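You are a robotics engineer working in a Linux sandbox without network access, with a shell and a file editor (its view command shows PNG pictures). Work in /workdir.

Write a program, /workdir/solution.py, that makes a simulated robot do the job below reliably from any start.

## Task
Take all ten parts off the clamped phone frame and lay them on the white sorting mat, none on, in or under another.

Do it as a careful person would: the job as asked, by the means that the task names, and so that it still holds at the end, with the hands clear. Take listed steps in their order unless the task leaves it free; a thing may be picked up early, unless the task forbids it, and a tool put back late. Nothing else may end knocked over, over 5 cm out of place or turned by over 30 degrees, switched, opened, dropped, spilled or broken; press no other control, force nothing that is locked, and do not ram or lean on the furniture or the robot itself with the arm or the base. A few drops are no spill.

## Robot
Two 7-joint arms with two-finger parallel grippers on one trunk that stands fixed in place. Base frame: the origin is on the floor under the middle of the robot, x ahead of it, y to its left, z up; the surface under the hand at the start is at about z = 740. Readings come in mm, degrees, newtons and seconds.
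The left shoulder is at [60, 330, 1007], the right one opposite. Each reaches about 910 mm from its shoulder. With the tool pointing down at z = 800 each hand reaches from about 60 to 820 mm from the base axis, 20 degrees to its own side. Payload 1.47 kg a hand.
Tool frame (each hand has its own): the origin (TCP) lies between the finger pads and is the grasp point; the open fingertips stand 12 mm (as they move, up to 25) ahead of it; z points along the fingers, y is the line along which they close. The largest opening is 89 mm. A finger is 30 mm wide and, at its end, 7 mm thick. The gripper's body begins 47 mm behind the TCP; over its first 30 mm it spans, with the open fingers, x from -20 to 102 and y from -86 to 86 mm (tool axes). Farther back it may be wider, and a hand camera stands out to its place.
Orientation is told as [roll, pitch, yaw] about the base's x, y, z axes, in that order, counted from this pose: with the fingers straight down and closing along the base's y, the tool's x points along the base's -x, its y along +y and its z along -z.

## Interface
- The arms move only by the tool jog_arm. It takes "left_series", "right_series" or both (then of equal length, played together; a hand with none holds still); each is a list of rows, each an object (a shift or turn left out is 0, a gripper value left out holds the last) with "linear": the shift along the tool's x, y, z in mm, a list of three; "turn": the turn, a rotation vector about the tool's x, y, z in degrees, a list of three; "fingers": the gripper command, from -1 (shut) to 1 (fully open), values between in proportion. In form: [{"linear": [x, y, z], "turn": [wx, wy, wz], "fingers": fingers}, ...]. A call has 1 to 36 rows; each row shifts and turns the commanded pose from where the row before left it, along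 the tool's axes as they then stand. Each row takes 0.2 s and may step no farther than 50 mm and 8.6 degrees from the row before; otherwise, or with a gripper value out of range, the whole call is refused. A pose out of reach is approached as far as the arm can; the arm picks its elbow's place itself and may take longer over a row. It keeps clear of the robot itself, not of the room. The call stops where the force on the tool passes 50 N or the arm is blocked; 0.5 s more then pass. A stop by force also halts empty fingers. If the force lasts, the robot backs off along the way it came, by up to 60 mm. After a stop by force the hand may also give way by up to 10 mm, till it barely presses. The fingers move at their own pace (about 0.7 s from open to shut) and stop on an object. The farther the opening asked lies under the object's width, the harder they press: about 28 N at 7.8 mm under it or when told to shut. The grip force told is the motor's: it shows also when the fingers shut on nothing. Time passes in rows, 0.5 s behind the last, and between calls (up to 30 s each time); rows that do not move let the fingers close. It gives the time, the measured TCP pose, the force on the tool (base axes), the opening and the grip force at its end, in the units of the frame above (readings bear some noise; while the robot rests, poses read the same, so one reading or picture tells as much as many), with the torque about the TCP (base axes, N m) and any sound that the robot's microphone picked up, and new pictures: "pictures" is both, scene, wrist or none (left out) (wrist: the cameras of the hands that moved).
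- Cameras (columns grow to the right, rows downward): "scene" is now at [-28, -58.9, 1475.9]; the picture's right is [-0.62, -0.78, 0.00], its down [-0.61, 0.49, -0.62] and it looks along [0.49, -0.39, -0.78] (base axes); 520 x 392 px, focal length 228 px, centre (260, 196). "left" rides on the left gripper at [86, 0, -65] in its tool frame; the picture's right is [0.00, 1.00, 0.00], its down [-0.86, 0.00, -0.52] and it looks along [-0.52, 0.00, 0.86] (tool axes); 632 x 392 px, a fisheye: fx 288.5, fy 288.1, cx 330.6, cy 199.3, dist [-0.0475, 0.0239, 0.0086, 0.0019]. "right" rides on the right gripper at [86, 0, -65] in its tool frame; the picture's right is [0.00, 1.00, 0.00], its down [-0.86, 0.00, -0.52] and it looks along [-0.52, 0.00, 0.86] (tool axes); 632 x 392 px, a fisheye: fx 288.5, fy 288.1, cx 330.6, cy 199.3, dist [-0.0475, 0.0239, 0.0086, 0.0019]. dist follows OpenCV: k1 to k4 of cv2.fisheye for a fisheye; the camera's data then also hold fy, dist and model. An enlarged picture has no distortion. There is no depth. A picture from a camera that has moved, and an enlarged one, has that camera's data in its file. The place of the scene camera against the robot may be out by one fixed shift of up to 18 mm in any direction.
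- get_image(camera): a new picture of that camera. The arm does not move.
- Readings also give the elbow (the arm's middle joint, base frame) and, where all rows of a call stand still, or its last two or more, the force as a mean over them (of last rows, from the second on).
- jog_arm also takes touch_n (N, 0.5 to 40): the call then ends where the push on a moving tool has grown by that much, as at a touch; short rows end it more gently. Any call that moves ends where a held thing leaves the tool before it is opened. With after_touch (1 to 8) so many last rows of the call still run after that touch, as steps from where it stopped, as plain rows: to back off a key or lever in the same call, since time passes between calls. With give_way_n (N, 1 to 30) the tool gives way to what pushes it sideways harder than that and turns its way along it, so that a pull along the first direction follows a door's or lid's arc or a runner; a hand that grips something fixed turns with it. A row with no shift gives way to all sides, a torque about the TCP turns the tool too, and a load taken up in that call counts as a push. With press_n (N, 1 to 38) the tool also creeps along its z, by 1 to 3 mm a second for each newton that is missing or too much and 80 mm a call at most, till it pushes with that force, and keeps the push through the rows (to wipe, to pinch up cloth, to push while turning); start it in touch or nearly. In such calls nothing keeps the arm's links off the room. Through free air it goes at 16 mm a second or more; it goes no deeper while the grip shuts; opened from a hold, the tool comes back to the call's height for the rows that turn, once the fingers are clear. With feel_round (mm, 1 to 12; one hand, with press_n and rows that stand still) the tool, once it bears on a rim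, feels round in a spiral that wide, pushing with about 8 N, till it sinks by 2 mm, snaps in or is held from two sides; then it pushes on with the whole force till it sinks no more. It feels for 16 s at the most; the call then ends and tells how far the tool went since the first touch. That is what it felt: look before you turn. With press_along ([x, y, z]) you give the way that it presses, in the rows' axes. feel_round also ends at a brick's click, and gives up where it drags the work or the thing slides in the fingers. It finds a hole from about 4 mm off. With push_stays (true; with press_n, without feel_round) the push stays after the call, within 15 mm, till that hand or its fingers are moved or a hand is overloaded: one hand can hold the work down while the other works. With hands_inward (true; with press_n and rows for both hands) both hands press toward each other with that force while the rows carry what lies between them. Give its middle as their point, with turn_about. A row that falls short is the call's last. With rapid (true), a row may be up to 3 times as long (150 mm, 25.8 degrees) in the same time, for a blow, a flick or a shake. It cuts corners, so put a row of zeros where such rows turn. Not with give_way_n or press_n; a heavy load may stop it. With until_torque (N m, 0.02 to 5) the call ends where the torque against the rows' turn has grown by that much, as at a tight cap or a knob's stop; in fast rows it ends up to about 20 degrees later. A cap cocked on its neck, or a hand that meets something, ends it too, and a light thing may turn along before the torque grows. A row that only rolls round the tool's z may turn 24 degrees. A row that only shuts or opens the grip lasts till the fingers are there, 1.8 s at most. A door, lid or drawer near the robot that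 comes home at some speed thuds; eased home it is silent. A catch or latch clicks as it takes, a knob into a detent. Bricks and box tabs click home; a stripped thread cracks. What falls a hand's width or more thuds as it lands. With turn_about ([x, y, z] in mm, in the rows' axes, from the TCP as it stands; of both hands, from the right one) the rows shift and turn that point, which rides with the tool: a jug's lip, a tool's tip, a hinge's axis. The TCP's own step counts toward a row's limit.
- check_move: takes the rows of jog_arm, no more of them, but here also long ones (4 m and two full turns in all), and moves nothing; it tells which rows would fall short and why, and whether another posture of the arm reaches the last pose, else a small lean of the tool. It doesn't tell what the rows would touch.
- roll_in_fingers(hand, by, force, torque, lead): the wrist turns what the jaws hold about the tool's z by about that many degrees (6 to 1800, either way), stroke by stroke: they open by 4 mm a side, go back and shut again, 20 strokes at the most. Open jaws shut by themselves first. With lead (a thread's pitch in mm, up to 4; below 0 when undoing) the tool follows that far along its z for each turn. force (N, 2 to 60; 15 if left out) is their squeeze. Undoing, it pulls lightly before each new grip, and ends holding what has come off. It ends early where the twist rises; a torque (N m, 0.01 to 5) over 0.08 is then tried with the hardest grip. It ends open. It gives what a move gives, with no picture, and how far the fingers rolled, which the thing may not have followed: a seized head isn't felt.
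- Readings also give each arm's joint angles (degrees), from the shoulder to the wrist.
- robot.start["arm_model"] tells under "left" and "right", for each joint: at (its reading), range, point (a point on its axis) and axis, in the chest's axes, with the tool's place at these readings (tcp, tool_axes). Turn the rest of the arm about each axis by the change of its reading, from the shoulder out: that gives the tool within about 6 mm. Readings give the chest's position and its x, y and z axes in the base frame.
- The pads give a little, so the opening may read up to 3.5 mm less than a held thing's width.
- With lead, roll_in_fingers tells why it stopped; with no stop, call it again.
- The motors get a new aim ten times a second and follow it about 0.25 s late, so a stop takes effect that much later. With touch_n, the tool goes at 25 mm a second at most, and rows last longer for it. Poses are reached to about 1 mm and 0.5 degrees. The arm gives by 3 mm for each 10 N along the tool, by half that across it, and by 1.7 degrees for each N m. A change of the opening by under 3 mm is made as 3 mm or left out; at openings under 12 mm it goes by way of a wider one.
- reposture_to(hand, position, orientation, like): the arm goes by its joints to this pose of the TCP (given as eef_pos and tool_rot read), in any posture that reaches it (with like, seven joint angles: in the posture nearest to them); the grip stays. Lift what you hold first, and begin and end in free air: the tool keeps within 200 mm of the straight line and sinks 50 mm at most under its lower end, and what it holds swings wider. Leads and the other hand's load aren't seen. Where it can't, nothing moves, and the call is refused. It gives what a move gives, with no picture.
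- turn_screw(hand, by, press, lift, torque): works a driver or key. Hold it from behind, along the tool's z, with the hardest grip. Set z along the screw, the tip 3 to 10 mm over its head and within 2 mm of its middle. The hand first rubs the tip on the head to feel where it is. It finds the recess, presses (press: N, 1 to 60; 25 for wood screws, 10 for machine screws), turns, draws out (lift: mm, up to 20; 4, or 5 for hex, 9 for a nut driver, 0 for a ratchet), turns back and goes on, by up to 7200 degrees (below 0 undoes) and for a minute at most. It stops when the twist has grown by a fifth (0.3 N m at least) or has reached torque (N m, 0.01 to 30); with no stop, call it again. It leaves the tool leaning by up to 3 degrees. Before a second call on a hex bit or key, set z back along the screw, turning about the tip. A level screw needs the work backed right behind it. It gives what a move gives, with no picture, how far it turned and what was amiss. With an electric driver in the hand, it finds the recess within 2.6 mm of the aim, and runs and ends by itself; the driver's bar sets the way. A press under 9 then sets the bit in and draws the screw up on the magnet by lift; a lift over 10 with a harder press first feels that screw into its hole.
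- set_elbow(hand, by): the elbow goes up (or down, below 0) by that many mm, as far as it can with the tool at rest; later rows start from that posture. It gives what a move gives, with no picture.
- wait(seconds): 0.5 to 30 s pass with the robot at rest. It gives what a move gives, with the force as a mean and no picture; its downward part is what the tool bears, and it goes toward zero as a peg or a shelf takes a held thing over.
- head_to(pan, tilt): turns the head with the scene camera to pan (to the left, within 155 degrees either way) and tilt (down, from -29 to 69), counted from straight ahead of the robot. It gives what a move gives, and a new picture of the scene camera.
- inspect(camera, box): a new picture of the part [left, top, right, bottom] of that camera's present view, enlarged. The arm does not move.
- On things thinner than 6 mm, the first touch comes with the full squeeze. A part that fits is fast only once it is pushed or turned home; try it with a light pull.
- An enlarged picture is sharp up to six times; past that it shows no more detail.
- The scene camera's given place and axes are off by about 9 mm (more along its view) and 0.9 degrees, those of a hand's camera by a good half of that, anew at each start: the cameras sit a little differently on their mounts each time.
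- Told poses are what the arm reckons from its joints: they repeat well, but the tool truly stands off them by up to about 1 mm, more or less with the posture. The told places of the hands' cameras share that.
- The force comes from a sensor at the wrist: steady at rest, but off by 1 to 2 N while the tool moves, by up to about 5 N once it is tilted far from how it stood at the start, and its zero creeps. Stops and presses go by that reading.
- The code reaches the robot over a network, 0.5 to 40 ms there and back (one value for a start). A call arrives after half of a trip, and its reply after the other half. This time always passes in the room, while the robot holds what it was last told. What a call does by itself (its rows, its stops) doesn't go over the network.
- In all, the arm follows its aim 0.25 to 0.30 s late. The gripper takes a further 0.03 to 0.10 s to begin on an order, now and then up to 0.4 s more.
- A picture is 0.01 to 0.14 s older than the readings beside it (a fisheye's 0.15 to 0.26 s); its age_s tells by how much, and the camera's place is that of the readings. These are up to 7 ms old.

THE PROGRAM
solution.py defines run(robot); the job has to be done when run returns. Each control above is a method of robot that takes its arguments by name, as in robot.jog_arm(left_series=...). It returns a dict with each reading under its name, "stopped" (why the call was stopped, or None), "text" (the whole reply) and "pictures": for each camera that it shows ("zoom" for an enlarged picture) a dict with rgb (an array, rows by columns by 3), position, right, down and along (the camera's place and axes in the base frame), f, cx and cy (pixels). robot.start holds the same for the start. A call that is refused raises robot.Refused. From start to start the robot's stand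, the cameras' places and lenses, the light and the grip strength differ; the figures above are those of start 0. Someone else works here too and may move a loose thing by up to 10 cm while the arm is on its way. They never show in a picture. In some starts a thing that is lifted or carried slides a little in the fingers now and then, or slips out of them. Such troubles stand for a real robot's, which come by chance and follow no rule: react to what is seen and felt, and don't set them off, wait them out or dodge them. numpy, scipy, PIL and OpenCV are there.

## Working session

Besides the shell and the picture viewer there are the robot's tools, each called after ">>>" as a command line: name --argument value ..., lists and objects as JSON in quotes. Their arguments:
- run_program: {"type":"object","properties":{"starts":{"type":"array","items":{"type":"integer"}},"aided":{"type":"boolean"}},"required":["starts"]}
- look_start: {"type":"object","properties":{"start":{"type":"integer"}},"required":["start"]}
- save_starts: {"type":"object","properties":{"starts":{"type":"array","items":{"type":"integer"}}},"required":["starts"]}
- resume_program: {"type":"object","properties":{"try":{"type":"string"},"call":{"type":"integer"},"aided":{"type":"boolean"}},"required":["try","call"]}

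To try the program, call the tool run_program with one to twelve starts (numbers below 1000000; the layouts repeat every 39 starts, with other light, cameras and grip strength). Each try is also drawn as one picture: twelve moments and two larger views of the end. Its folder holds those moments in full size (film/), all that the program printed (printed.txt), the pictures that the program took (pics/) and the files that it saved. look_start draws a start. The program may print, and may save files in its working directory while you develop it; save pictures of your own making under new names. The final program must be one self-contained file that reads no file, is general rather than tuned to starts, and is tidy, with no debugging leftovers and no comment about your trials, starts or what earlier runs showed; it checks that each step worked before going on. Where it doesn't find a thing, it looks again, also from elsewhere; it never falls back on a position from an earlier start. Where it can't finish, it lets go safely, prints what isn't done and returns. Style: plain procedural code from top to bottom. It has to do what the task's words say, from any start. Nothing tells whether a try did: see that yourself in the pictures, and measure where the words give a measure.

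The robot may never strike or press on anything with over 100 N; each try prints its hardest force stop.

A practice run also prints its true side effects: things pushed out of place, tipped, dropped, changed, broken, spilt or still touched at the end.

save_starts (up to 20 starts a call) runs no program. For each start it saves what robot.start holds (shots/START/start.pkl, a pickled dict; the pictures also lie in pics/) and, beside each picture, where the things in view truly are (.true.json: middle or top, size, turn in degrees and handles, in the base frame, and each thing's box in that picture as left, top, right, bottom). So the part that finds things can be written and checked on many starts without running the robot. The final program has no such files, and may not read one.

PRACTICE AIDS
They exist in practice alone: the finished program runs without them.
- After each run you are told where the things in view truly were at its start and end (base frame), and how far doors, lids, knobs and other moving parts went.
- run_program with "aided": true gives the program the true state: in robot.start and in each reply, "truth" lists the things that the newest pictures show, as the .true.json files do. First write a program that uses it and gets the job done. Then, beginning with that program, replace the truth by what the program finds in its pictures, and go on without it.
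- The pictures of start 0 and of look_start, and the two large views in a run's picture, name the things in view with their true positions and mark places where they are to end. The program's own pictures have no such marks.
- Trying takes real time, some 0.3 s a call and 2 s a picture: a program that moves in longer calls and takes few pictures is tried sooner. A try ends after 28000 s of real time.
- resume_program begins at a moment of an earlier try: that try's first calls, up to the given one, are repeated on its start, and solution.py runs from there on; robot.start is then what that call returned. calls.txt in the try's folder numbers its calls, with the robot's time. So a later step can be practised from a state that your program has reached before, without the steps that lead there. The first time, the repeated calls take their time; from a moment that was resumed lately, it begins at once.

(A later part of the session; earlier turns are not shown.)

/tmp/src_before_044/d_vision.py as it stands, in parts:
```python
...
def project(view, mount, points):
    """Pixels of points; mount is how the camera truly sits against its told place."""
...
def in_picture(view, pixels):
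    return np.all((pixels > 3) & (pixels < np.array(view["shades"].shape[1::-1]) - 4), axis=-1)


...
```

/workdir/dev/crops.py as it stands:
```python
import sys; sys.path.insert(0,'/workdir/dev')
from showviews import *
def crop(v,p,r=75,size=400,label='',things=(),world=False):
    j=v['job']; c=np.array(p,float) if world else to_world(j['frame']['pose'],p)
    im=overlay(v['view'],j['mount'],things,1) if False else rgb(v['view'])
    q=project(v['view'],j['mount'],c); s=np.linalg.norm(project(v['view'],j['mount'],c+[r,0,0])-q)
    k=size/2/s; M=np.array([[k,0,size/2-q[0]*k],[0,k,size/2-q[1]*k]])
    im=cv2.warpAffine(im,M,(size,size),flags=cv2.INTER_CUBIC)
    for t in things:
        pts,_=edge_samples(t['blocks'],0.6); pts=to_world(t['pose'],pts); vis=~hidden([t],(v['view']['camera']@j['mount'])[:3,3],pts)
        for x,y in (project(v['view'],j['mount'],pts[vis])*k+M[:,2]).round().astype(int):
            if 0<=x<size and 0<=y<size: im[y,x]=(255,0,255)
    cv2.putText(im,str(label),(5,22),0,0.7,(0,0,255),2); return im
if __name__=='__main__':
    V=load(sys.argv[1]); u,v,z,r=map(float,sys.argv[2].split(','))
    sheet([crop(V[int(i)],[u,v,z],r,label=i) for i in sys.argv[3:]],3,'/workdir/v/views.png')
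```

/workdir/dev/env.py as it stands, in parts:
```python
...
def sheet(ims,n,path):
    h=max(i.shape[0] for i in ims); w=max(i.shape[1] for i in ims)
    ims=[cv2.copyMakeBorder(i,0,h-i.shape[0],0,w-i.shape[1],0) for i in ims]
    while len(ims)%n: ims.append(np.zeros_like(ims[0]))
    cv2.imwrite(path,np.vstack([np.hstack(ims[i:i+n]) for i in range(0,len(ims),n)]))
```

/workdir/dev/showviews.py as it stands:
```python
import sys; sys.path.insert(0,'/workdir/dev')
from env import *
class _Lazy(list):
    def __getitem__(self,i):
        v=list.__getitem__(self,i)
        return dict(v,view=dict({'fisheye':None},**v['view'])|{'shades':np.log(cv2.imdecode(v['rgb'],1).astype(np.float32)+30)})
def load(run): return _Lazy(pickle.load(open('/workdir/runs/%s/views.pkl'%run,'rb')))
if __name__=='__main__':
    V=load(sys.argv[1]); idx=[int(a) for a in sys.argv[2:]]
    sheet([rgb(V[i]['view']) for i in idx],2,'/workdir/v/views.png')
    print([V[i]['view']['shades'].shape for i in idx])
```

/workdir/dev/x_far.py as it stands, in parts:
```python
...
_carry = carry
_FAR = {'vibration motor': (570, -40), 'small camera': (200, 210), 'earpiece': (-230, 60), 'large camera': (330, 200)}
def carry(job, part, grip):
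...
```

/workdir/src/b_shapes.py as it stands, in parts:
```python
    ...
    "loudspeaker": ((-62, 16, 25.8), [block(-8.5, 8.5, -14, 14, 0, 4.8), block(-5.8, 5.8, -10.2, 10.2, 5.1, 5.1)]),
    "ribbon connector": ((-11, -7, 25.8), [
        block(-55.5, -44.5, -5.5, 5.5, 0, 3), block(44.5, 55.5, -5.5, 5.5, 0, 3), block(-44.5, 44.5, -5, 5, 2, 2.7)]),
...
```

```bash
cd /workdir; for r in 41 61; do echo == $r; grep -h "PLAN\|FIT\|False\|locate\|SLIDE" runs/049_start$r/log.txt | cut -c1-150 | sed 's/vibration //; s/score //; s/merit //; s/ connector//; s/  */ /g' | awk '/FIT/{ if ($0 ~ /0\.[1-9][0-9][+-]/) print; next} {print}' | head -32; done
```

```text
== 41
 100 PLAN loudspeaker seat m6.0 ov4.0 slack3.0 bears1 w17.0 (0, 0, 8) y [1. 0. 0.] tcp [-62. 15.24 53.74] spot [ 266.77 -109.28 0. ]
 129 PLAN ribbon seat m4.4 ov3.1 slack3.0 bears1 w11.0 (0, 1, -22) y [ 0. -1. 0.] tcp [-51.74 -7. 54.77] spot [322.95 -63.19 0.1 ]
 163 PLAN antenna cover seat m5.4 ov4.3 slack3.0 bears1 w26.0 (0, 1, -22) y [ 0. -1. 0.] tcp [37.68 17. 54.55] spot [266.96 -54.97 0. ]
 194 PLAN battery seat m3.6 ov3.2 slack3.0 bears1 w62.0 (0, 1, -40) y [ 0. -1. 0.] tcp [-18.01 -0. 49.51] spot [251.67 17.99 0. ]
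 223 PLAN main board seat m2.6 ov4.2 slack0.6 bears1 w34.0 (0, 0, 0) y [1. 0. 0.] tcp [36. -2.5 46.32] spot [210.5 -85.88 0.46]
 257 PLAN motor seat m3.3 ov3.9 slack1.2 bears1 w10.0 (0, 0, 22) y [1. 0. 0.] tcp [-62. -22.52 50.54] spot [ 362.73 -110.54 0.14]
 267 take_hold motor False
 291 FIT motor 0.38 0.30+0.02 at [-62.4 -27.7 24.8] up [ 0.02 -0. 1. ] yaw -60 v 27
 291 locate motor True
 295 PLAN motor loose m3.5 ov3.3 slack1.2 bears0 w10.0 (30, 0, 22) y [ 0.86 -0.51 0.01] tcp [-60.39 -23.58 52.13] spot [ 362.98 -110.41 
 314 carry motor False
 336 FIT motor 0.27 -0.39+0.10 at [424.2 -74. 2.1] up [-0.06 -0.14 0.99] yaw 5 v 33
 363 FIT motor 0.07 0.10-0.05 at [409.7 -62.1 3.4] up [0.1 0.99 0.11] yaw -177 v 39
 393 FIT motor 0.24 0.14-0.06 at [272.8 0.9 7.6] up [-0. -1. -0.09] yaw -179 v 45
 405 FIT motor 0.20 0.10-0.06 at [271.1 -74.3 3.9] up [-1. 0.05 -0.07] yaw -125 v 48
 418 FIT motor 0.20 0.10-0.06 at [266.7 -37.6 7.2] up [-0.09 0.95 0.28] yaw 168 v 51
 468 FIT motor 0.08 0.10-0.04 at [ 100.6 -191.7 3.4] up [ 0.08 -0.99 0.11] yaw 178 v 64
 494 FIT motor 0.13 0.10+0.06 at [ 463.3 -198.2 3.1] up [-0.99 0.02 -0.15] yaw -97 v 71
 543 FIT motor 0.17 0.11-0.06 at [323.1 -24.3 5.6] up [-0.99 -0.01 0.13] yaw -2 v 84
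 564 FIT motor 0.04 0.15-0.06 at [272.4 0.8 7.7] up [ 0.01 -1. -0.07] yaw -178 v 90
 577 FIT motor 0.04 0.11-0.06 at [323. -44.6 5.7] up [0.03 0.99 0.12] yaw 90 v 93
 602 FIT motor 0.06 0.11+0.08 at [ 109.2 -195.8 4.2] up [-0.03 -0.99 0.13] yaw 179 v 100
 646 FIT motor 0.03 0.11-0.06 at [42.2 25.1 24.9] up [-0.99 0.13 -0.05] yaw 19 v 113
 710 locate motor True
 713 PLAN motor loose m6.2 ov5.0 slack3.0 bears0 w4.2 (30, 2, 0) y [-0.03 -0.99 0.13] tcp [ 108.92 -192.36 31.23] spot [ 353.15 -110.68 
 723 take_hold motor False
 1007 FIT motor 0.03 0.19-0.06 at [323.1 -27.2 5.8] up [-0.04 1. -0.02] yaw 92 v 212
 1018 FIT motor 0.03 0.15-0.06 at [272.4 7.7 8.1] up [-0.13 -0.99 0.07] yaw 4 v 215
 1087 locate motor True
 1089 PLAN large camera seat m5.2 ov3.9 slack3.0 bears1 w13.0 (0, 0, 30) y [1. 0. 0.] tcp [67. 21.99 53.36] spot [ 362.85 -110.64 0. ]
 1117 PLAN small camera seat m3.6 ov4.6 slack1.2 bears0 w9.0 (0, 1, -40) y [-0. -1. 0.] tcp [ 63.52 -21. 51.21] spot [387.42 -62.95 0. ]
 1141 PLAN earpiece seat m5.0 ov4.9 slack3.0 bears1 w13.0 (0, 1, -30) y [ 0. -1. 0.] tcp [68.06 -0. 51.06] spot [ 403.16 -111.43 0. ]
== 61
 96 PLAN loudspeaker seat m6.0 ov4.0 slack3.0 bears1 w17.0 (0, 0, 8) y [ 1. -0. 0.] tcp [-62. 15.24 53.74] spot [ 267.12 -110.75 0. ]
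 124 PLAN ribbon seat m4.4 ov3.1 slack3.0 bears1 w11.0 (0, 1, -22) y [ 0. -1. 0.] tcp [-51.74 -7. 54.77] spot [322.96 -64.94 0.1 ]
 156 PLAN antenna cover seat m5.4 ov4.3 slack3.0 bears1 w26.0 (0, 1, -22) y [ 0. -1. 0.] tcp [37.68 17. 54.55] spot [267.47 -56.74 0. ]
 185 PLAN battery seat m3.6 ov3.2 slack3.0 bears1 w62.0 (0, 1, -40) y [ 0. -1. 0.] tcp [-18.01 -0. 49.51] spot [252.17 15.35 0. ]
 214 PLAN main board seat m2.5 ov4.2 slack0.6 bears1 w34.0 (0, 0, 0) y [ 1. -0. 0.] tcp [36. -2.5 46.32] spot [211.42 -88.56 0.46]
 235 carry main board False
 266 FIT main board 0.32 0.25+0.12 at [220.8 -87.7 1.7] up [-0.01 0. 1. ] yaw 1 v 24
 266 locate main board True
 269 PLAN motor seat m3.3 ov3.9 slack1.2 bears1 w10.0 (0, 0, 22) y [ 1. -0. 0.] tcp [-62. -22.52 50.54] spot [ 363.24 -113.88 0.14]
 302 PLAN large camera seat m5.0 ov3.9 slack3.0 bears1 w13.0 (0, 0, 30) y [ 1. -0. 0.] tcp [67. 21.99 53.36] spot [363.83 -73.77 0. ]
 333 PLAN small camera seat m3.6 ov4.6 slack1.2 bears0 w9.0 (0, 1, -40) y [ 0. -1. 0.] tcp [ 63.52 -21. 51.21] spot [ 394.9 -121.97 0. ]
 366 PLAN earpiece seat m4.8 ov5.0 slack3.0 bears0 w13.0 (0, 1, -40) y [ 0. -1. 0.] tcp [62.87 0. 51.16] spot [403.64 -74.35 0. ]
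 768 locate small camera True
 769 PLAN small camera loose m3.5 ov5.0 slack3.0 bears0 w9.4 (0, 1, 40) y [ 0.99 -0. 0.12] tcp [396.65 -72.99 31.76] spot [ 395.18 -117.32 4.5
 777 take_hold small camera False
 1139 locate small camera True
 1140 PLAN small camera loose m3.5 ov5.2 slack3.0 bears1 w6.6 (0, 2, -40) y [-0.01 -0.99 -0.16] tcp [392.49 -69.1 34.42] spot [ 403.02 -117.25 4.
 1150 take_hold small camera False
 1453 locate small camera True
 1454 PLAN charging board seat m0.4 ov2.4 slack3.0 bears1 w18.0 (0, 0, 30) y [ 1. -0. -0.04] tcp [-60.72 7.48 52.72] spot [188.42 24.12 0.22
 1479 SLIDE small camera None
 1483 SLIDE small camera None
 1488 SLIDE small camera None
 1493 SLIDE small camera None
 1497 SLIDE small camera None
```

```bash
cd /workdir && awk '$1>=257 && $1<=268 || $1>=295 && $1<=315' runs/049_start41/log.txt | cut -c1-215 | sed 's/ q \[.*el [0-9]*//; s/  */ /g'; echo; awk '$1>=333 && $1<=402' runs/049_start61/log.txt | grep -v " fit [^s]" | cut -c1-215 | sed 's/ q \[.*el [0-9]*//; s/mount.* s/ s/; s/  */ /g' | head -50
```

```text
 257 PLAN vibration motor seat m3.3 ov3.9 slack1.2 bears1 w10.0 (0, 0, 22) y [1. 0. 0.] tcp [-62. -22.52 50.54] spot [ 362.73 -110.54 0.14]
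 260 jog t238 n4 o30.0 tcp [-61.65 -34.11 79.8 ] miss [-0.21 -0.34 -0.3 ] low 51.1 w30.7 g0 F [-0.5, -0.3, -0.9] 
 262 view 24
 262 refit frame 6 d [-0.5 -0.2] 0.1 s0.39
 262 aim_at vibration motor True
 262 open 12.4 -> 12.7 grip 0.1 F [-0.5, -0.3, -0.9] tcp [-61.28 -33.89 80.9 ]
 263 jog t242 n3 t6.0 tcp [-61.98 -25.05 56.8 ] miss [ 0. -0.02 -0.14] low 27.8 w12.7 g0 F [-0.7, -0.2, -0.8] 
 265 jog t244 n9 t1.5 tcp [-62.45 -22.14 49.8 ] miss [-0.06 0.46 0.51] low 20.8 w12.7 g0 F [-0.5, -0.2, -0.4] STOP 9 force on the tool changed by as muc
 265 lower_fingers vibration motor True
 266 open 7.5 -> 9.6 grip 19.4 F [-0.5, -0.3, -0.7] tcp [-62.02 -22.29 49.9 ]
 267 jog t247 n5 t3.6 tcp [-61.6 -22.57 56.7 ] miss [ 0.44 -0.84 0.07] low 27.8 w9.6 g0 F [-0.3, -0.2, -0.9] 
 267 take_hold vibration motor False
 268 open 12.4 -> 12.5 grip 0.1 F [-0.3, -0.3, -0.9] tcp [-61.6 -22.57 56.7 ]
 295 PLAN vibration motor loose m3.5 ov3.3 slack1.2 bears0 w10.0 (30, 0, 22) y [ 0.86 -0.51 0.01] tcp [-60.39 -23.58 52.13] spot [ 362.98 -110.41 0. ]
 299 jog t281 n16 o30.0 tcp [-65.57 -32.69 80.4 ] miss [-0.57 -0.52 0.13] low 51.4 w30.0 g0 F [-0.4, 0.5, -0.2] 
 301 view 30
 301 refit vibration motor 1 d [ 0.19 -0.12] -0.0 s0.63
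 301 aim_at vibration motor True
 302 open 12.4 -> 12.7 grip 0.1 F [-0.6, 0.3, -0.2] tcp [-66.14 -32.68 80.1 ]
 302 jog t284 n3 t6.0 tcp [-61.84 -24.79 57.7 ] miss [-0.38 0.78 -0.46] low 28.5 w12.7 g0 F [-0.6, 0.4, 0.1] 
 303 jog t285 n1 tcp [-61.21 -25.86 57.7 ] miss [ 0. 0.11 -0.49] low 28.5 w12.7 g0 F [-0.6, 0.3, 0.2] 
 303 jog t286 n1 tcp [-61.35 -25.72 57.7 ] miss [ 0.1 0.01 -0.58] low 28.5 w12.7 g0 F [-0.6, 0.2, 0.1] 
 304 jog t288 n7 t1.5 tcp [-60.49 -24.03 53.1 ] miss [-0.03 0.21 0.65] low 23.9 w12.7 g0 F [-0.5, 0.2, -0.2] 
 305 jog t289 n2 t1.5 tcp [-59.78 -23.47 52.4 ] miss [-0.55 -0.17 0.52] low 23.2 w12.7 g0 F [-0.5, 0.2, -0.2] 
 305 lower_fingers vibration motor True
 306 open 0 -> 9.6 grip 27.7 F [-0.5, 0.1, -0.1] tcp [-59.85 -23.39 52.3 ]
 307 jog t291 n5 t3.5 tcp [-59.99 -23.54 59.2 ] miss [-0.16 0.03 0.28] low 30.2 w9.6 g28 F [-0.5, 0.3, -0.2] 
 307 take_hold vibration motor True
 308 jog t292 n2 tcp [-59.15 -24.11 70. ] miss [ 0.32 -0.96 -0.11] low 41.0 w9.6 g28 F [-0.5, 0.2, -0.2] 
 314 jog t298 n28 tcp [ 351.05 -104.31 70.9 ] miss [10.69 11.57 5.17] low 42.5 w0.0 g23 F [-0.2, 0.9, 0.4] STOP 28 held thing left the tool; the comm
 314 carry vibration motor False
 314 open 17.0 -> 16.8 grip 0.0 F [-0.2, 0.8, 0.5] tcp [ 351.12 -104.38 71. ]
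 315 jog t300 n1 tcp [ 348.06 -106.55 79.2 ] miss [ 0.33 -0.44 -0.73] low 50.1 w16.8 g0 F [-0.3, 0.6, 0.1] 

 333 PLAN small camera seat m3.6 ov4.6 slack1.2 bears0 w9.0 (0, 1, -40) y [ 0. -1. 0.] tcp [ 63.52 -21. 51.21] spot [ 394.9 -121.97 0. ]
 336 jog t327 n13 o29.0 tcp [ 39.28 -20.36 79.8 ] miss [ 0.19 0.63 -0.1 ] low 50.9 w29.6 g0 F [-0.1, -0.3, -0.9] 
 338 view 33
 338 refit frame 4 d [0.33 0.02] 0.0 s0.41
 338 aim_at small camera True
 338 open 11.4 -> 11.7 grip 0.0 F [-0.1, -0.2, -0.9] tcp [ 39.15 -20.62 79.8 ]
 340 jog t331 n4 t6.0 tcp [ 58.53 -20.02 57.2 ] miss [-0.03 0.98 0.19] low 28.2 w11.7 g0 F [0.1, -0.3, -0.5] 
 340 jog t332 n1 tcp [ 58.95 -20.87 56.7 ] miss [-0.05 0.63 -0.34] low 27.7 w11.7 g0 F [0.0, 0.0, -0.9] 
 341 jog t334 n8 t1.5 tcp [ 64.11 -21.15 51.3 ] miss [-0.51 0.18 -0.58] low 22.3 w11.7 g0 F [-0.1, -0.3, -0.9] 
 341 lower_fingers small camera True
 342 open 6.5 -> 9.0 grip 18.2 F [-0.3, -0.3, -0.6] tcp [ 64.1 -21.29 51.2 ]
 343 jog t336 n5 t3.8 tcp [ 64.17 -21.36 51.4 ] miss [ 4.02 -0.06 -5.78] low 22.5 w9.0 g18 F [0.3, 0.3, -0.8] STOP 3 force on the tool changed by as muc
 343 take_hold small camera True
 345 jog t337 n4 tcp [ 63.47 -20.93 70.8 ] miss [0. 0.36 0.98] low 41.9 w9.0 g18 F [-0.1, -0.2, -0.6] 
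 349 jog t342 n22 tcp [ 391.52 -121.62 70.6 ] miss [-0.29 0.84 0.48] low 41.7 w9.0 g18 F [-0.1, 0.2, -0.5] 
 354 jog t344 n4 tcp [ 390.8 -122.46 43.8 ] miss [ 0.48 -0.01 0.66] low 14.9 w9.0 g18 F [0.1, -0.2, -0.4] 
 355 jog t345 n5 t2.5 tcp [ 391.51 -122.04 32.4 ] miss [ 0.2 0.41 -0.1 ] low 3.5 w9.0 g18 F [0.1, -0.1, -0.7] 
 357 jog t347 n5 t2.0 tcp [ 391.31 -121.83 29.6 ] miss [-1.7 0.62 2.49] low 0.7 w9.0 g18 F [0.1, -0.4, 0.2] STOP 5 force on the tool changed by as muc
 357 carry small camera True
 357 open 16.0 -> 16.0 grip 0.1 F [0.0, -0.2, -0.6] tcp [ 391.44 -122.25 29.4 ]
 358 jog t350 n6 tcp [ 348.81 -121.5 79.3 ] miss [ 0.73 -0.06 -0.3 ] low 50.2 w16.0 g0 F [0.1, -0.3, -1.0] 
 360 jog t352 n9 o88.9 tcp [251.22 -82.29 182.5 ] miss [-0.11 0.08 -0.28] low 164.7 w88.9 g0 F [-0.4, -0.6, -0.5] 
 361 view 34
 363 jog t356 n7 o88.9 tcp [ -4.89 -24.59 217.8 ] miss [-1.37 -1.26 -0.45] low 203.4 w88.9 g0 F [-0.3, -0.3, -0.4] 
 364 view 35
 364 refit frame 3 d [-0.62 0.12] -0.0 s0.53
 364 fit small camera 1 d [-0.57 1.27 0. ] [0. 0. 0.13] s0.63
 364 STATE loud:mat ribb:mat ante:mat batt:mat main:mat char:seat vibr:mat larg:mat smal:mat earp:seat
 366 PLAN earpiece seat m4.8 ov5.0 slack3.0 bears0 w13.0 (0, 1, -40) y [ 0. -1. 0.] tcp [62.87 0. 51.16] spot [403.64 -74.35 0. ]
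 370 jog t363 n12 o33.0 tcp [38.92 1.63 80.4 ] miss [-0.45 1.62 0.16] low 51.7 w33.5 g0 F [0.1, -0.3, -0.8] 
 371 view 36
 371 refit frame 3 d [ 1.39 -0.01] -0.0 s0.41
 371 aim_at earpiece True
 372 open 19.0 -> 19.5 grip 0.0 F [0.0, -0.1, -0.8] tcp [37.67 1.5 80.2 ]
 373 jog t367 n4 t6.0 tcp [57.81 0.47 57.2 ] miss [-0. 0.48 -0.11] low 28.1 w19.5 g0 F [0.1, -0.1, -0.6] 
 374 jog t368 n1 tcp [57.81 0.47 57.2 ] miss [ 0.01 0.74 -0.17] low 28.1 w19.5 g0 F [-0.1, -0.1, -0.5] 
 374 jog t369 n1 tcp [57.81 0.47 57.1 ] miss [ 0.07 0.91 -0.29] low 28.0 w19.5 g0 F [0.0, -0.2, -0.7] 
 375 jog t369 n1 tcp [57.65 -1.08 57.3 ] miss [ 0.1 -0.52 -0.11] low 28.2 w19.5 g0 F [0.1, 0.0, -0.7] 
 375 jog t370 n1 tcp [57.52 0.48 57.1 ] miss [ 0.37 0.34 -0.13] low 28.0 w19.5 g0 F [0.0, -0.1, -0.6] 
 376 jog t372 n8 t1.5 tcp [62.9 0.27 51. ] miss [ 0.02 0.04 -0.26] low 21.9 w19.5 g0 F [0.0, 0.1, -0.9] 
 376 lower_fingers earpiece True
 377 open 10.5 -> 12.9 grip 18.6 F [0.0, -0.1, -0.5] tcp [62.61 -0.15 51. ]
 379 jog t375 n5 t3.6 tcp [62.54 -0.08 58.8 ] miss [-0.22 -0.33 0.66] low 29.7 w12.9 g18 F [-0.1, -0.2, -0.8] 
 379 take_hold earpiece True
 380 jog t376 n2 tcp [62.82 0.2 70.3 ] miss [-0.33 0.35 0.06] low 41.2 w12.9 g19 F [0.2, -0.3, -0.7] 
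 385 jog t381 n22 tcp [399.13 -76.01 70.3 ] miss [-0.87 1.09 -0.39] low 41.3 w12.9 g18 F [-0.2, -0.3, -0.4] 
 386 jog t382 n4 tcp [399.39 -77.42 43.2 ] miss [ 0.04 -0.11 -0.23] low 14.1 w12.9 g19 F [-0.2, -0.1, -0.5] 
 387 jog t384 n5 t2.5 tcp [398.97 -77.7 32.5 ] miss [ 0.23 -0.01 0.32] low 3.4 w12.9 g19 F [-0.3, -0.4, -0.3] 
 389 jog t386 n6 t2.0 tcp [399.82 -77.43 29.6 ] miss [-2.38 -0.43 2.18] low 0.5 w12.9 g19 F [-0.4, -0.3, 0.3] STOP 6 force on the tool changed by as muc
 389 carry earpiece True
```

```bash
cd /workdir && awk '$1>=315 && $1<=337' runs/049_start41/log.txt | grep "jog\|view" | cut -c1-230 | sed 's/ low .* q / q /; s/  */ /g' | head -14; python dev/crops.py 049_start41 424,-74,2,45 31 33 34 35 ; python - <<'E'
import sys; sys.path.insert(0,'/workdir/dev')
from crops import *
V=load('049_start41'); a=[crop(V[i],[424,-74,2],45,300,i) for i in (31,33,34,35)]
V=load('049_start61'); 
import re
for i in range(37,140):
    v=V[i]; j=v['job']; q=project(v['view'],j['mount'],np.array([939,-386,743.]))
    if in_picture(v['view'],q) and len(a)<8: a.append(crop(v,[939,-386,743],45,300,i,world=True)); print(i,q.round(),v['view']['shades'].shape[:2])
sheet(a,4,'/workdir/v/views.png')
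E
grep "FIT" runs/049_start61/log.txt | cut -c1-112 | sed 's/small camera//; s/score //; s/merit //; s/  */ /g' | awk '$1<770' | grep "at \[ *4[5-9]"
```

```text
 315 jog t300 n1 tcp [ 348.06 -106.55 79.2 ] miss [ 0.33 -0.44 -0.73] q [ -2 57 9 63 -21 41 29] el 1123 
 316 jog t301 n4 o88.9 tcp [251.87 -79.91 183.5 ] miss [-0.34 -0.41 0.71] q [ -6 39 20 80 -19 40 10] el 1205 
 318 view 31
 320 jog t305 n7 o88.9 tcp [ -4.93 -25.98 218.8 ] miss [-0.01 -1.33 0.75] q [ 12 36 28 75 -18 66 9] el 1217 
 322 view 32
 327 jog t312 n15 o88.9 tcp [ 388.87 -104.57 84.3 ] miss [-0.76 0.36 -0.43] q [-3 58 4 66 -6 25 68] el 1119 
 328 view 33
 330 jog t317 n13 o88.9 tcp [ 386.89 -104.42 83.6 ] miss [ 0.44 1.19 -0.34] q [-13 60 20 66 -31 27 -3] el 1112 
 332 view 34
 334 jog t321 n13 o88.9 tcp [ 387.87 -104.99 84. ] miss [ 0.04 0.38 -0.16] q [-20 63 33 64 -47 32 -82] el 1099 
 336 view 35
37 [615. 260.] (632, 632)
39 [345. 178.] (632, 632)
40 [407. 283.] (632, 632)
41 [304. 354.] (632, 632)
 513 FIT 0.22 -0.02+0.07 at [489.8 -90.4 -15.9] up [-0.12 0.07 -0.99] yaw -178 v 64
 534 FIT 0.09 0.02+0.06 at [ 465.3 -200.4 3.9] up [ 0.08 0.99 -0.08] yaw 179 v 7
```

View /workdir/v/views.png

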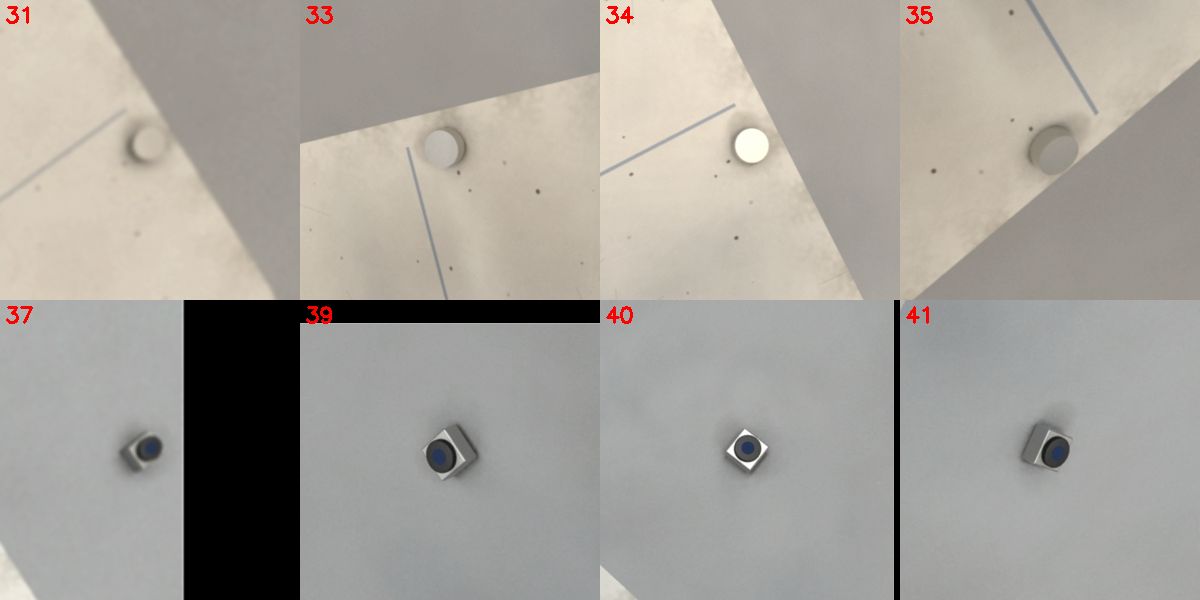

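```bash
cd /workdir && sed -i 's/^BENCH = .*/BENCH = [block(-1500, 1500, -1500, 1500, -20, 0)]/' src/b_shapes.py && grep -n "^BENCH =" src/b_shapes.py
for r in 043_start20 043_start60; do grep -B1 "SLIP . [a-z]* \(way\|ease\)" runs/$r/log.txt | grep -v "^--" | sed 's/ q \[.*el [0-9]*//; s/tcp.*low/low/; s/  */ /g' | cut -c1-130; done; grep -h -B3 "carry vibration motor False" runs/042*/log.txt | grep -v "^--" | sed 's/ q \[.*el [0-9]*//; s/tcp.*low/low/; s/  */ /g' | cut -c1-110; grep -h -A2 "open 7.5" runs/04[3-9]*/log.txt | grep "jog.* t3\.[0-9]\|jog.* t[4-9]\.[0-9]" | grep -o " w[0-9.]* g[0-9]*" | sort | uniq -c | tr '\n' ';'
```

```text
87:BENCH = [block(-1500, 1500, -1500, 1500, -20, 0)]
 162 jog t175 n13 low 39.3 w7.6 g0 F [-0.2, 0.4, -0.5] STOP 10 held thing left the tool; the comm
 163 SLIP G vibra way [ 341. -111. 40.] [array([326., -90., 2.])]
 240 open 7.9 -> 7.1 grip 0.0 F [-0.3, 0.1, -0.5] tcp [327.49 -91.96 64.3 ]
 241 SLIP E vibra ease [328. -92. 44.] [array([323., -92., 2.])]
 236 jog t262 n12 low 41.9 w11.2 g0 F [-0.3, 0.1, 0.0] STOP 12 held thing left the tool; the comm
 237 SLIP G large way [ 192. -110. 41.] []
 723 jog t882 n13 low 41.0 w6.6 g0 F [-0.2, -0.6, -0.1] STOP 13 held thing left the tool; the comm
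 725 SLIP G vibra way [ 401. -109. 41.] []
 3300 jog t3775 n5 low 40.4 w7.3 g0 F [0.1, 0.0, -0.2] STOP 5 held thing left the tool; the comma
 3302 SLIP G small way [ 275. -110. 40.] [array([ 298., -122., 3.])]
 379 take_hold vibration motor True
 380 open 7.7 -> 8.8 grip 0.1 F [-0.2, -0.1, -0.6] tcp [-62.25 -19.71 56.8 ]
 381 jog t389 n3 low 40.4 w8.8 g0 F [-0.2, -0.4, -1.0] 
 381 carry vibration motor False
 329 take_hold vibration motor True
 330 open 7.8 -> 9.0 grip 0.1 F [-0.3, -0.4, -0.7] tcp [-61.7 -22.6 57. ]
 330 jog t314 n3 low 40.4 w9.0 g0 F [-0.6, -0.1, -0.7] 
 330 carry vibration motor False
 365 take_hold vibration motor True
 366 open 7.8 -> 7.0 grip 0.0 F [-0.4, -0.3, -0.2] tcp [-63.22 -23.71 59. ]
 367 jog t356 n2 low 40.9 w7.0 g0 F [-0.4, -0.4, -0.1] 
 367 carry vibration motor False
      1  w10.1 g18;      1  w10.8 g15;      1  w11.2 g17;      2  w11.2 g18;      1  w8.8 g0;      4  w9.4 g18;      2  w9.4 g19;      1  w9.4 g20;      2  w9.5 g19;      1  w9.6 g0;      1  w9.6 g17;      6  w9.6 g18;      7  w9.6 g19;      2  w9.6 g20;      4  w9.7 g19;      2  w9.7 g20;      1  w9.8 g19;
```

```bash
cd /workdir && wc -l src/*.py && ls dev runs | head -120
```

```text
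   69 src/a_geometry.py
  108 src/b_shapes.py
  165 src/c_motion.py
  163 src/d_vision.py
  242 src/e_plan.py
  171 src/f_survey.py
  244 src/g_search.py
  194 src/h_work.py
 1356 total
dev:
_x.py
build.sh
cal0.py
cal1.pkl
cal1.py
collect.py
collect2.py
crops.py
dims.py
env.py
fing.py
known.pkl
labelled.pkl
lastmat.py
mkstate.py
ortho0.py
room.py
rows.pkl
showviews.py
starts.py
state.py
t_aim.py
t_board.py
t_cal.py
t_cal2.py
t_cb.py
t_cb2.py
t_chg.py
t_credit.py
t_diff.py
t_fresh.py
t_known.py
t_label.py
t_loc.py
t_mat.py
t_plan.py
t_refit.py
t_seat.py
t_sheet.py
t_wedge.py
tail.py
x_cb.py
x_drop.py
x_far.py
x_fling.py
x_go.py
x_move.py
x_pos.py
x_soft.py

runs:
003_start0
004_start0
005_start0
006_start0
007_start0
008_start0
009_start0
010_start0
011_start0
012_start0
013_start0
014_start10
014_start15
014_start18
014_start20
014_start5
014_start8
015_start0
015_start4
016_start0
016_start4
017_start0
018_start0
019_start0
020_start0
020_start4
021_start4
021_start9
022_start0
022_start8
023_start0
024_start0
025_start0
026_start8
026_start9
027_start8
027_start9
028_start9
029_start40
029_start41
029_start42
029_start43
029_start44
029_start45
029_start46
029_start47
029_start48
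029_start49
030_start48
031_start48
032_start48
033_start43
033_start44
033_start46
033_start48
034_start48
035_start50
035_start51
035_start52
035_start53
035_start54
035_start55
035_start56
035_start57
035_start58
035_start60
035_start61
035_start62
```

```bash
cd /workdir && cat src/h_work.py
```

```text
# ---------------------------------------------------------------- moving one part

def holding(job):
    return job["reading"]["right_grip_force"] > 3 and job["opening"] > 1


def aim_at(job, part, grip):
    """Hover before the part and correct its place from a picture; tells whether it lies as expected."""
    travel(job, above_things(job, backed(part["pose"] @ grip["hold"], 30)), grip["width"] + 20)
    view = look(job, middle_of(part), 70)
    seated = part["place"] == "seat"
    others = [other for other in other_parts(job, part) if other["place"] == "loose"]
    motion, support = refit(job, view, frame_group(job) if seated else [part], others, 2.5)
    if support < (0.2 if seated else 0.1):
        return False
    if seated:
        shift_frame(job, motion)
    else:
        part["pose"] = motion @ part["pose"]
    return True


def lower_fingers(job, part, grip):
    """Lower the open fingers round the part; tells whether they got far enough down."""
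    tool = part["pose"] @ grip["hold"]
    set_opening(job, grip["width"] + 2 * grip["slack"])
    if settle(job, backed(tool, grip["overlap"] + 3), 0.15 + 0.1 * grip["slack"]):
        return False
    job["idle force"] = job["reading"]["right_force"][2]
    extension = (tip_length(grip["width"]) - tip_length(job["opening"])) * grip["bears"]
    for _ in range(3):
        short = to_local(job["tool"], tool[:3, 3])[2] + extension
        touched = move(job, backed(job["command"], -short - 1.5 * grip["bears"]), 1.0, touch_n=1.5)
        short = to_local(job["tool"], tool[:3, 3])[2] + extension
        if short < (0.8 if touched else 0.4):
            break
    return short < grip["overlap"] - 1


def take_hold(job, part, grip):
    """Shut the fingers and ease the part up; if they pinch something fixed along with it, grip again a little higher.

    A tiny part is first tried with a light grip, since jaws that are told to shut would fling it if it slipped.
    """
    lightly = np.ptp(part["box"], axis=0).max() < 15 and not part["failed"]
    for _ in range(4):
        set_opening(job, grip["width"] - 2.5 if lightly else 0)
        if job["opening"] < grip["width"] - 4 or not holding(job):
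            return False
        grip["hold"] = np.linalg.inv(part["pose"]) @ job["tool"]
        start, bearing = job["tool"], max(job["reading"]["right_force"][2] - job["idle force"], 0)
        move(job, shifted(job["command"], 7 * UP), 1.5, touch_n=min(bearing + 3.5, 20))
        if job["reading"]["right_force"][2] > job["idle force"] - 2:
            return holding(job) and abs(job["opening"] - grip["width"] + 1) < 3
        set_opening(job, job["opening"] + 2 * grip["slack"])
        job["command"] = job["tool"]
        move(job, shifted(start, 0.8 * UP))
    return False


def carry(job, part, grip):
    """Bring the held part over its spot and set it down; gives False if it got away."""
    goal = grip["spot"] @ grip["hold"]
    height = 40 + 0.05 * np.ptp(part["box"], axis=0).max()
    rise = max(job["bench"]["pose"][2, 3] + height - outline_of(part)[:, 2].min(), 12)
    for pose, step in ((shifted(part["pose"] @ grip["hold"], rise * UP), 6), (shifted(goal, height * UP), 16),
                       (shifted(goal, 14 * UP), 8)):
        move(job, pose, step, level=True)
        if not holding(job):
            return False
    if not move(job, shifted(goal, 3 * UP), 2.5, touch_n=2.5):
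        move(job, shifted(goal, -3 * UP), 1.2, touch_n=2)
    return holding(job)


def transfer(job, part, grip):
    """Try to move the part to its spot. It is then noted as on the mat, or as lost and to be looked for."""
    part["tries"] += 1
    if not aim_at(job, part, grip):
        part["failed"].append(grip["kind"])
        part["place"] = "seat" if part["place"] == "seat" else "lost"
        return
    part["place"] = "lost"
    if not (lower_fingers(job, part, grip) and take_hold(job, part, grip)):
        part["failed"].append(grip["kind"])
        part["missed"].append(middle_of(part))
        set_opening(job, max(job["opening"], grip["width"]) + 2 * grip["slack"])
        return
    remember(job, part)
    done = carry(job, part, grip)
    part["pose"] = job["tool"] @ np.linalg.inv(grip["hold"])
    if done:
        part.update(pose=resting_pose(part), place="mat")
        part["pose"][2, 3] += job["mat"]["pose"][2, 3] - outline_of(part)[:, 2].min()
    set_opening(job, max(grip["width"] + 7, 14))


def slide_clear(job, part):
    """Slide a part that the fingers can't get round into the open, pressing lightly on its top."""
    part["tries"] += 2
    slide = plan_slide(job, part)
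    if slide:
        remember(job, part)
        part["failed"].append(slide["kind"])
        travel(job, above_things(job, slide["tool"]), 0)
        if not settle(job, backed(slide["tool"], 5), 1) and move(job, backed(job["command"], -9), 1.0, touch_n=1.5):
            move(job, shifted(job["command"], slide["shift"]), 3, press_n=3)
            job["command"] = job["tool"]
        part["place"] = "lost"


def next_transfer(job, waiting):
    """The next part to move, with its grip: the first free one that is easy to take, or else the easiest."""
    for load in range(len(PARTS)):
        plans = []
        for part in waiting:
            if sum(lies_on(other, part) for other in other_parts(job, part)) == load:
                grip = plan_transfer(job, part)
                if grip and grip["merit"] > 2:
                    return part, grip
                plans += [(part, grip)] if grip else []
        if plans:
            return max(plans, key=lambda plan: plan[1]["merit"])
    return None


def start_job(robot):
    lens = make_view(robot.start["pictures"]["right"])
    job = {"robot": robot, "lens": lens, "mount": np.eye(4), "calibrated": False,
           "shoulder": np.add(robot.start["chest position"], robot.start["arm_model"]["right"]["point"][0])}
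    note_reply(job, robot.start)
    job["command"] = job["tool"]
    job["camera_on_tool"] = np.linalg.inv(job["tool"]) @ lens["camera"]
    level = make_pose(np.eye(3), BENCH_Z * UP)
    for name, blocks, spacing in (("bench", BENCH, 500), ("board", BOARD, 2.5), ("mat", MAT, 2.5), ("frame", FRAME, 2.5),
                                  ("brackets", bracket_blocks(), 5)):
        job[name] = make_thing(name, blocks, spacing, level)
    job["parts"] = [dict(make_thing(name, blocks, 1.5, shifted(level, seat)), place="seat", tries=0, failed=[])
                    for name, (seat, blocks) in PARTS.items()]
    return job


def survey(job):
    """Find the board, the frame and the mat, and learn how the hand camera sits; tells whether all that worked."""
    swing_left_arm_aside(job)
    if not find_board(job):
        return False
    shift_frame(job, job["board"]["pose"] @ np.linalg.inv(job["frame"]["pose"]))
    if not (any(find_frame(job) and calibrate(job, height) for height in (100, 130, 85)) and find_mat(job)):
        return False
    centre_camera_on_fingers(job)
    take_first_overview(job)
    for part in job["parts"]:
        remember(job, part)
    return True


def sort_parts(job):
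    """Move part after part and check the result each time, till nothing more can be done."""
    while True:
        waiting = [part for part in job["parts"] if part["place"] != "mat" and part["tries"] < MOST_TRIES]
        if not waiting:
            return
        plan = next_transfer(job, [part for part in waiting if part["place"] != "lost"])
        if plan:
            transfer(job, *plan)
        elif waiting[0]["place"] != "lost":
            slide_clear(job, waiting[0])
        check_parts(job)


def let_go_safely(job):
    """Lower whatever the hand holds till it touches, let go of it, and lift the hand clear."""
    job["command"] = job["tool"]
    if holding(job):
        move(job, shifted(job["tool"], (job["bench"]["pose"][2, 3] - job["tool"][2, 3]) * UP), 3, touch_n=2)
        set_opening(job, job["opening"] + 8)
    move(job, above_things(job, job["command"]), 12)


def run(robot):
    job = start_job(robot)
    try:
        if survey(job):
            sort_parts(job)
        else:
            print("The work board, the phone frame or the mat was not found.")
    except robot.Refused as refusal:
        print("The robot refused a step:", refusal)
        let_go_safely(job)
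    left = [part["name"] for part in job["parts"] if part["place"] != "mat"]
    print("Not laid on the mat: " + ", ".join(left) if left else "All ten parts lie apart on the mat.")
```

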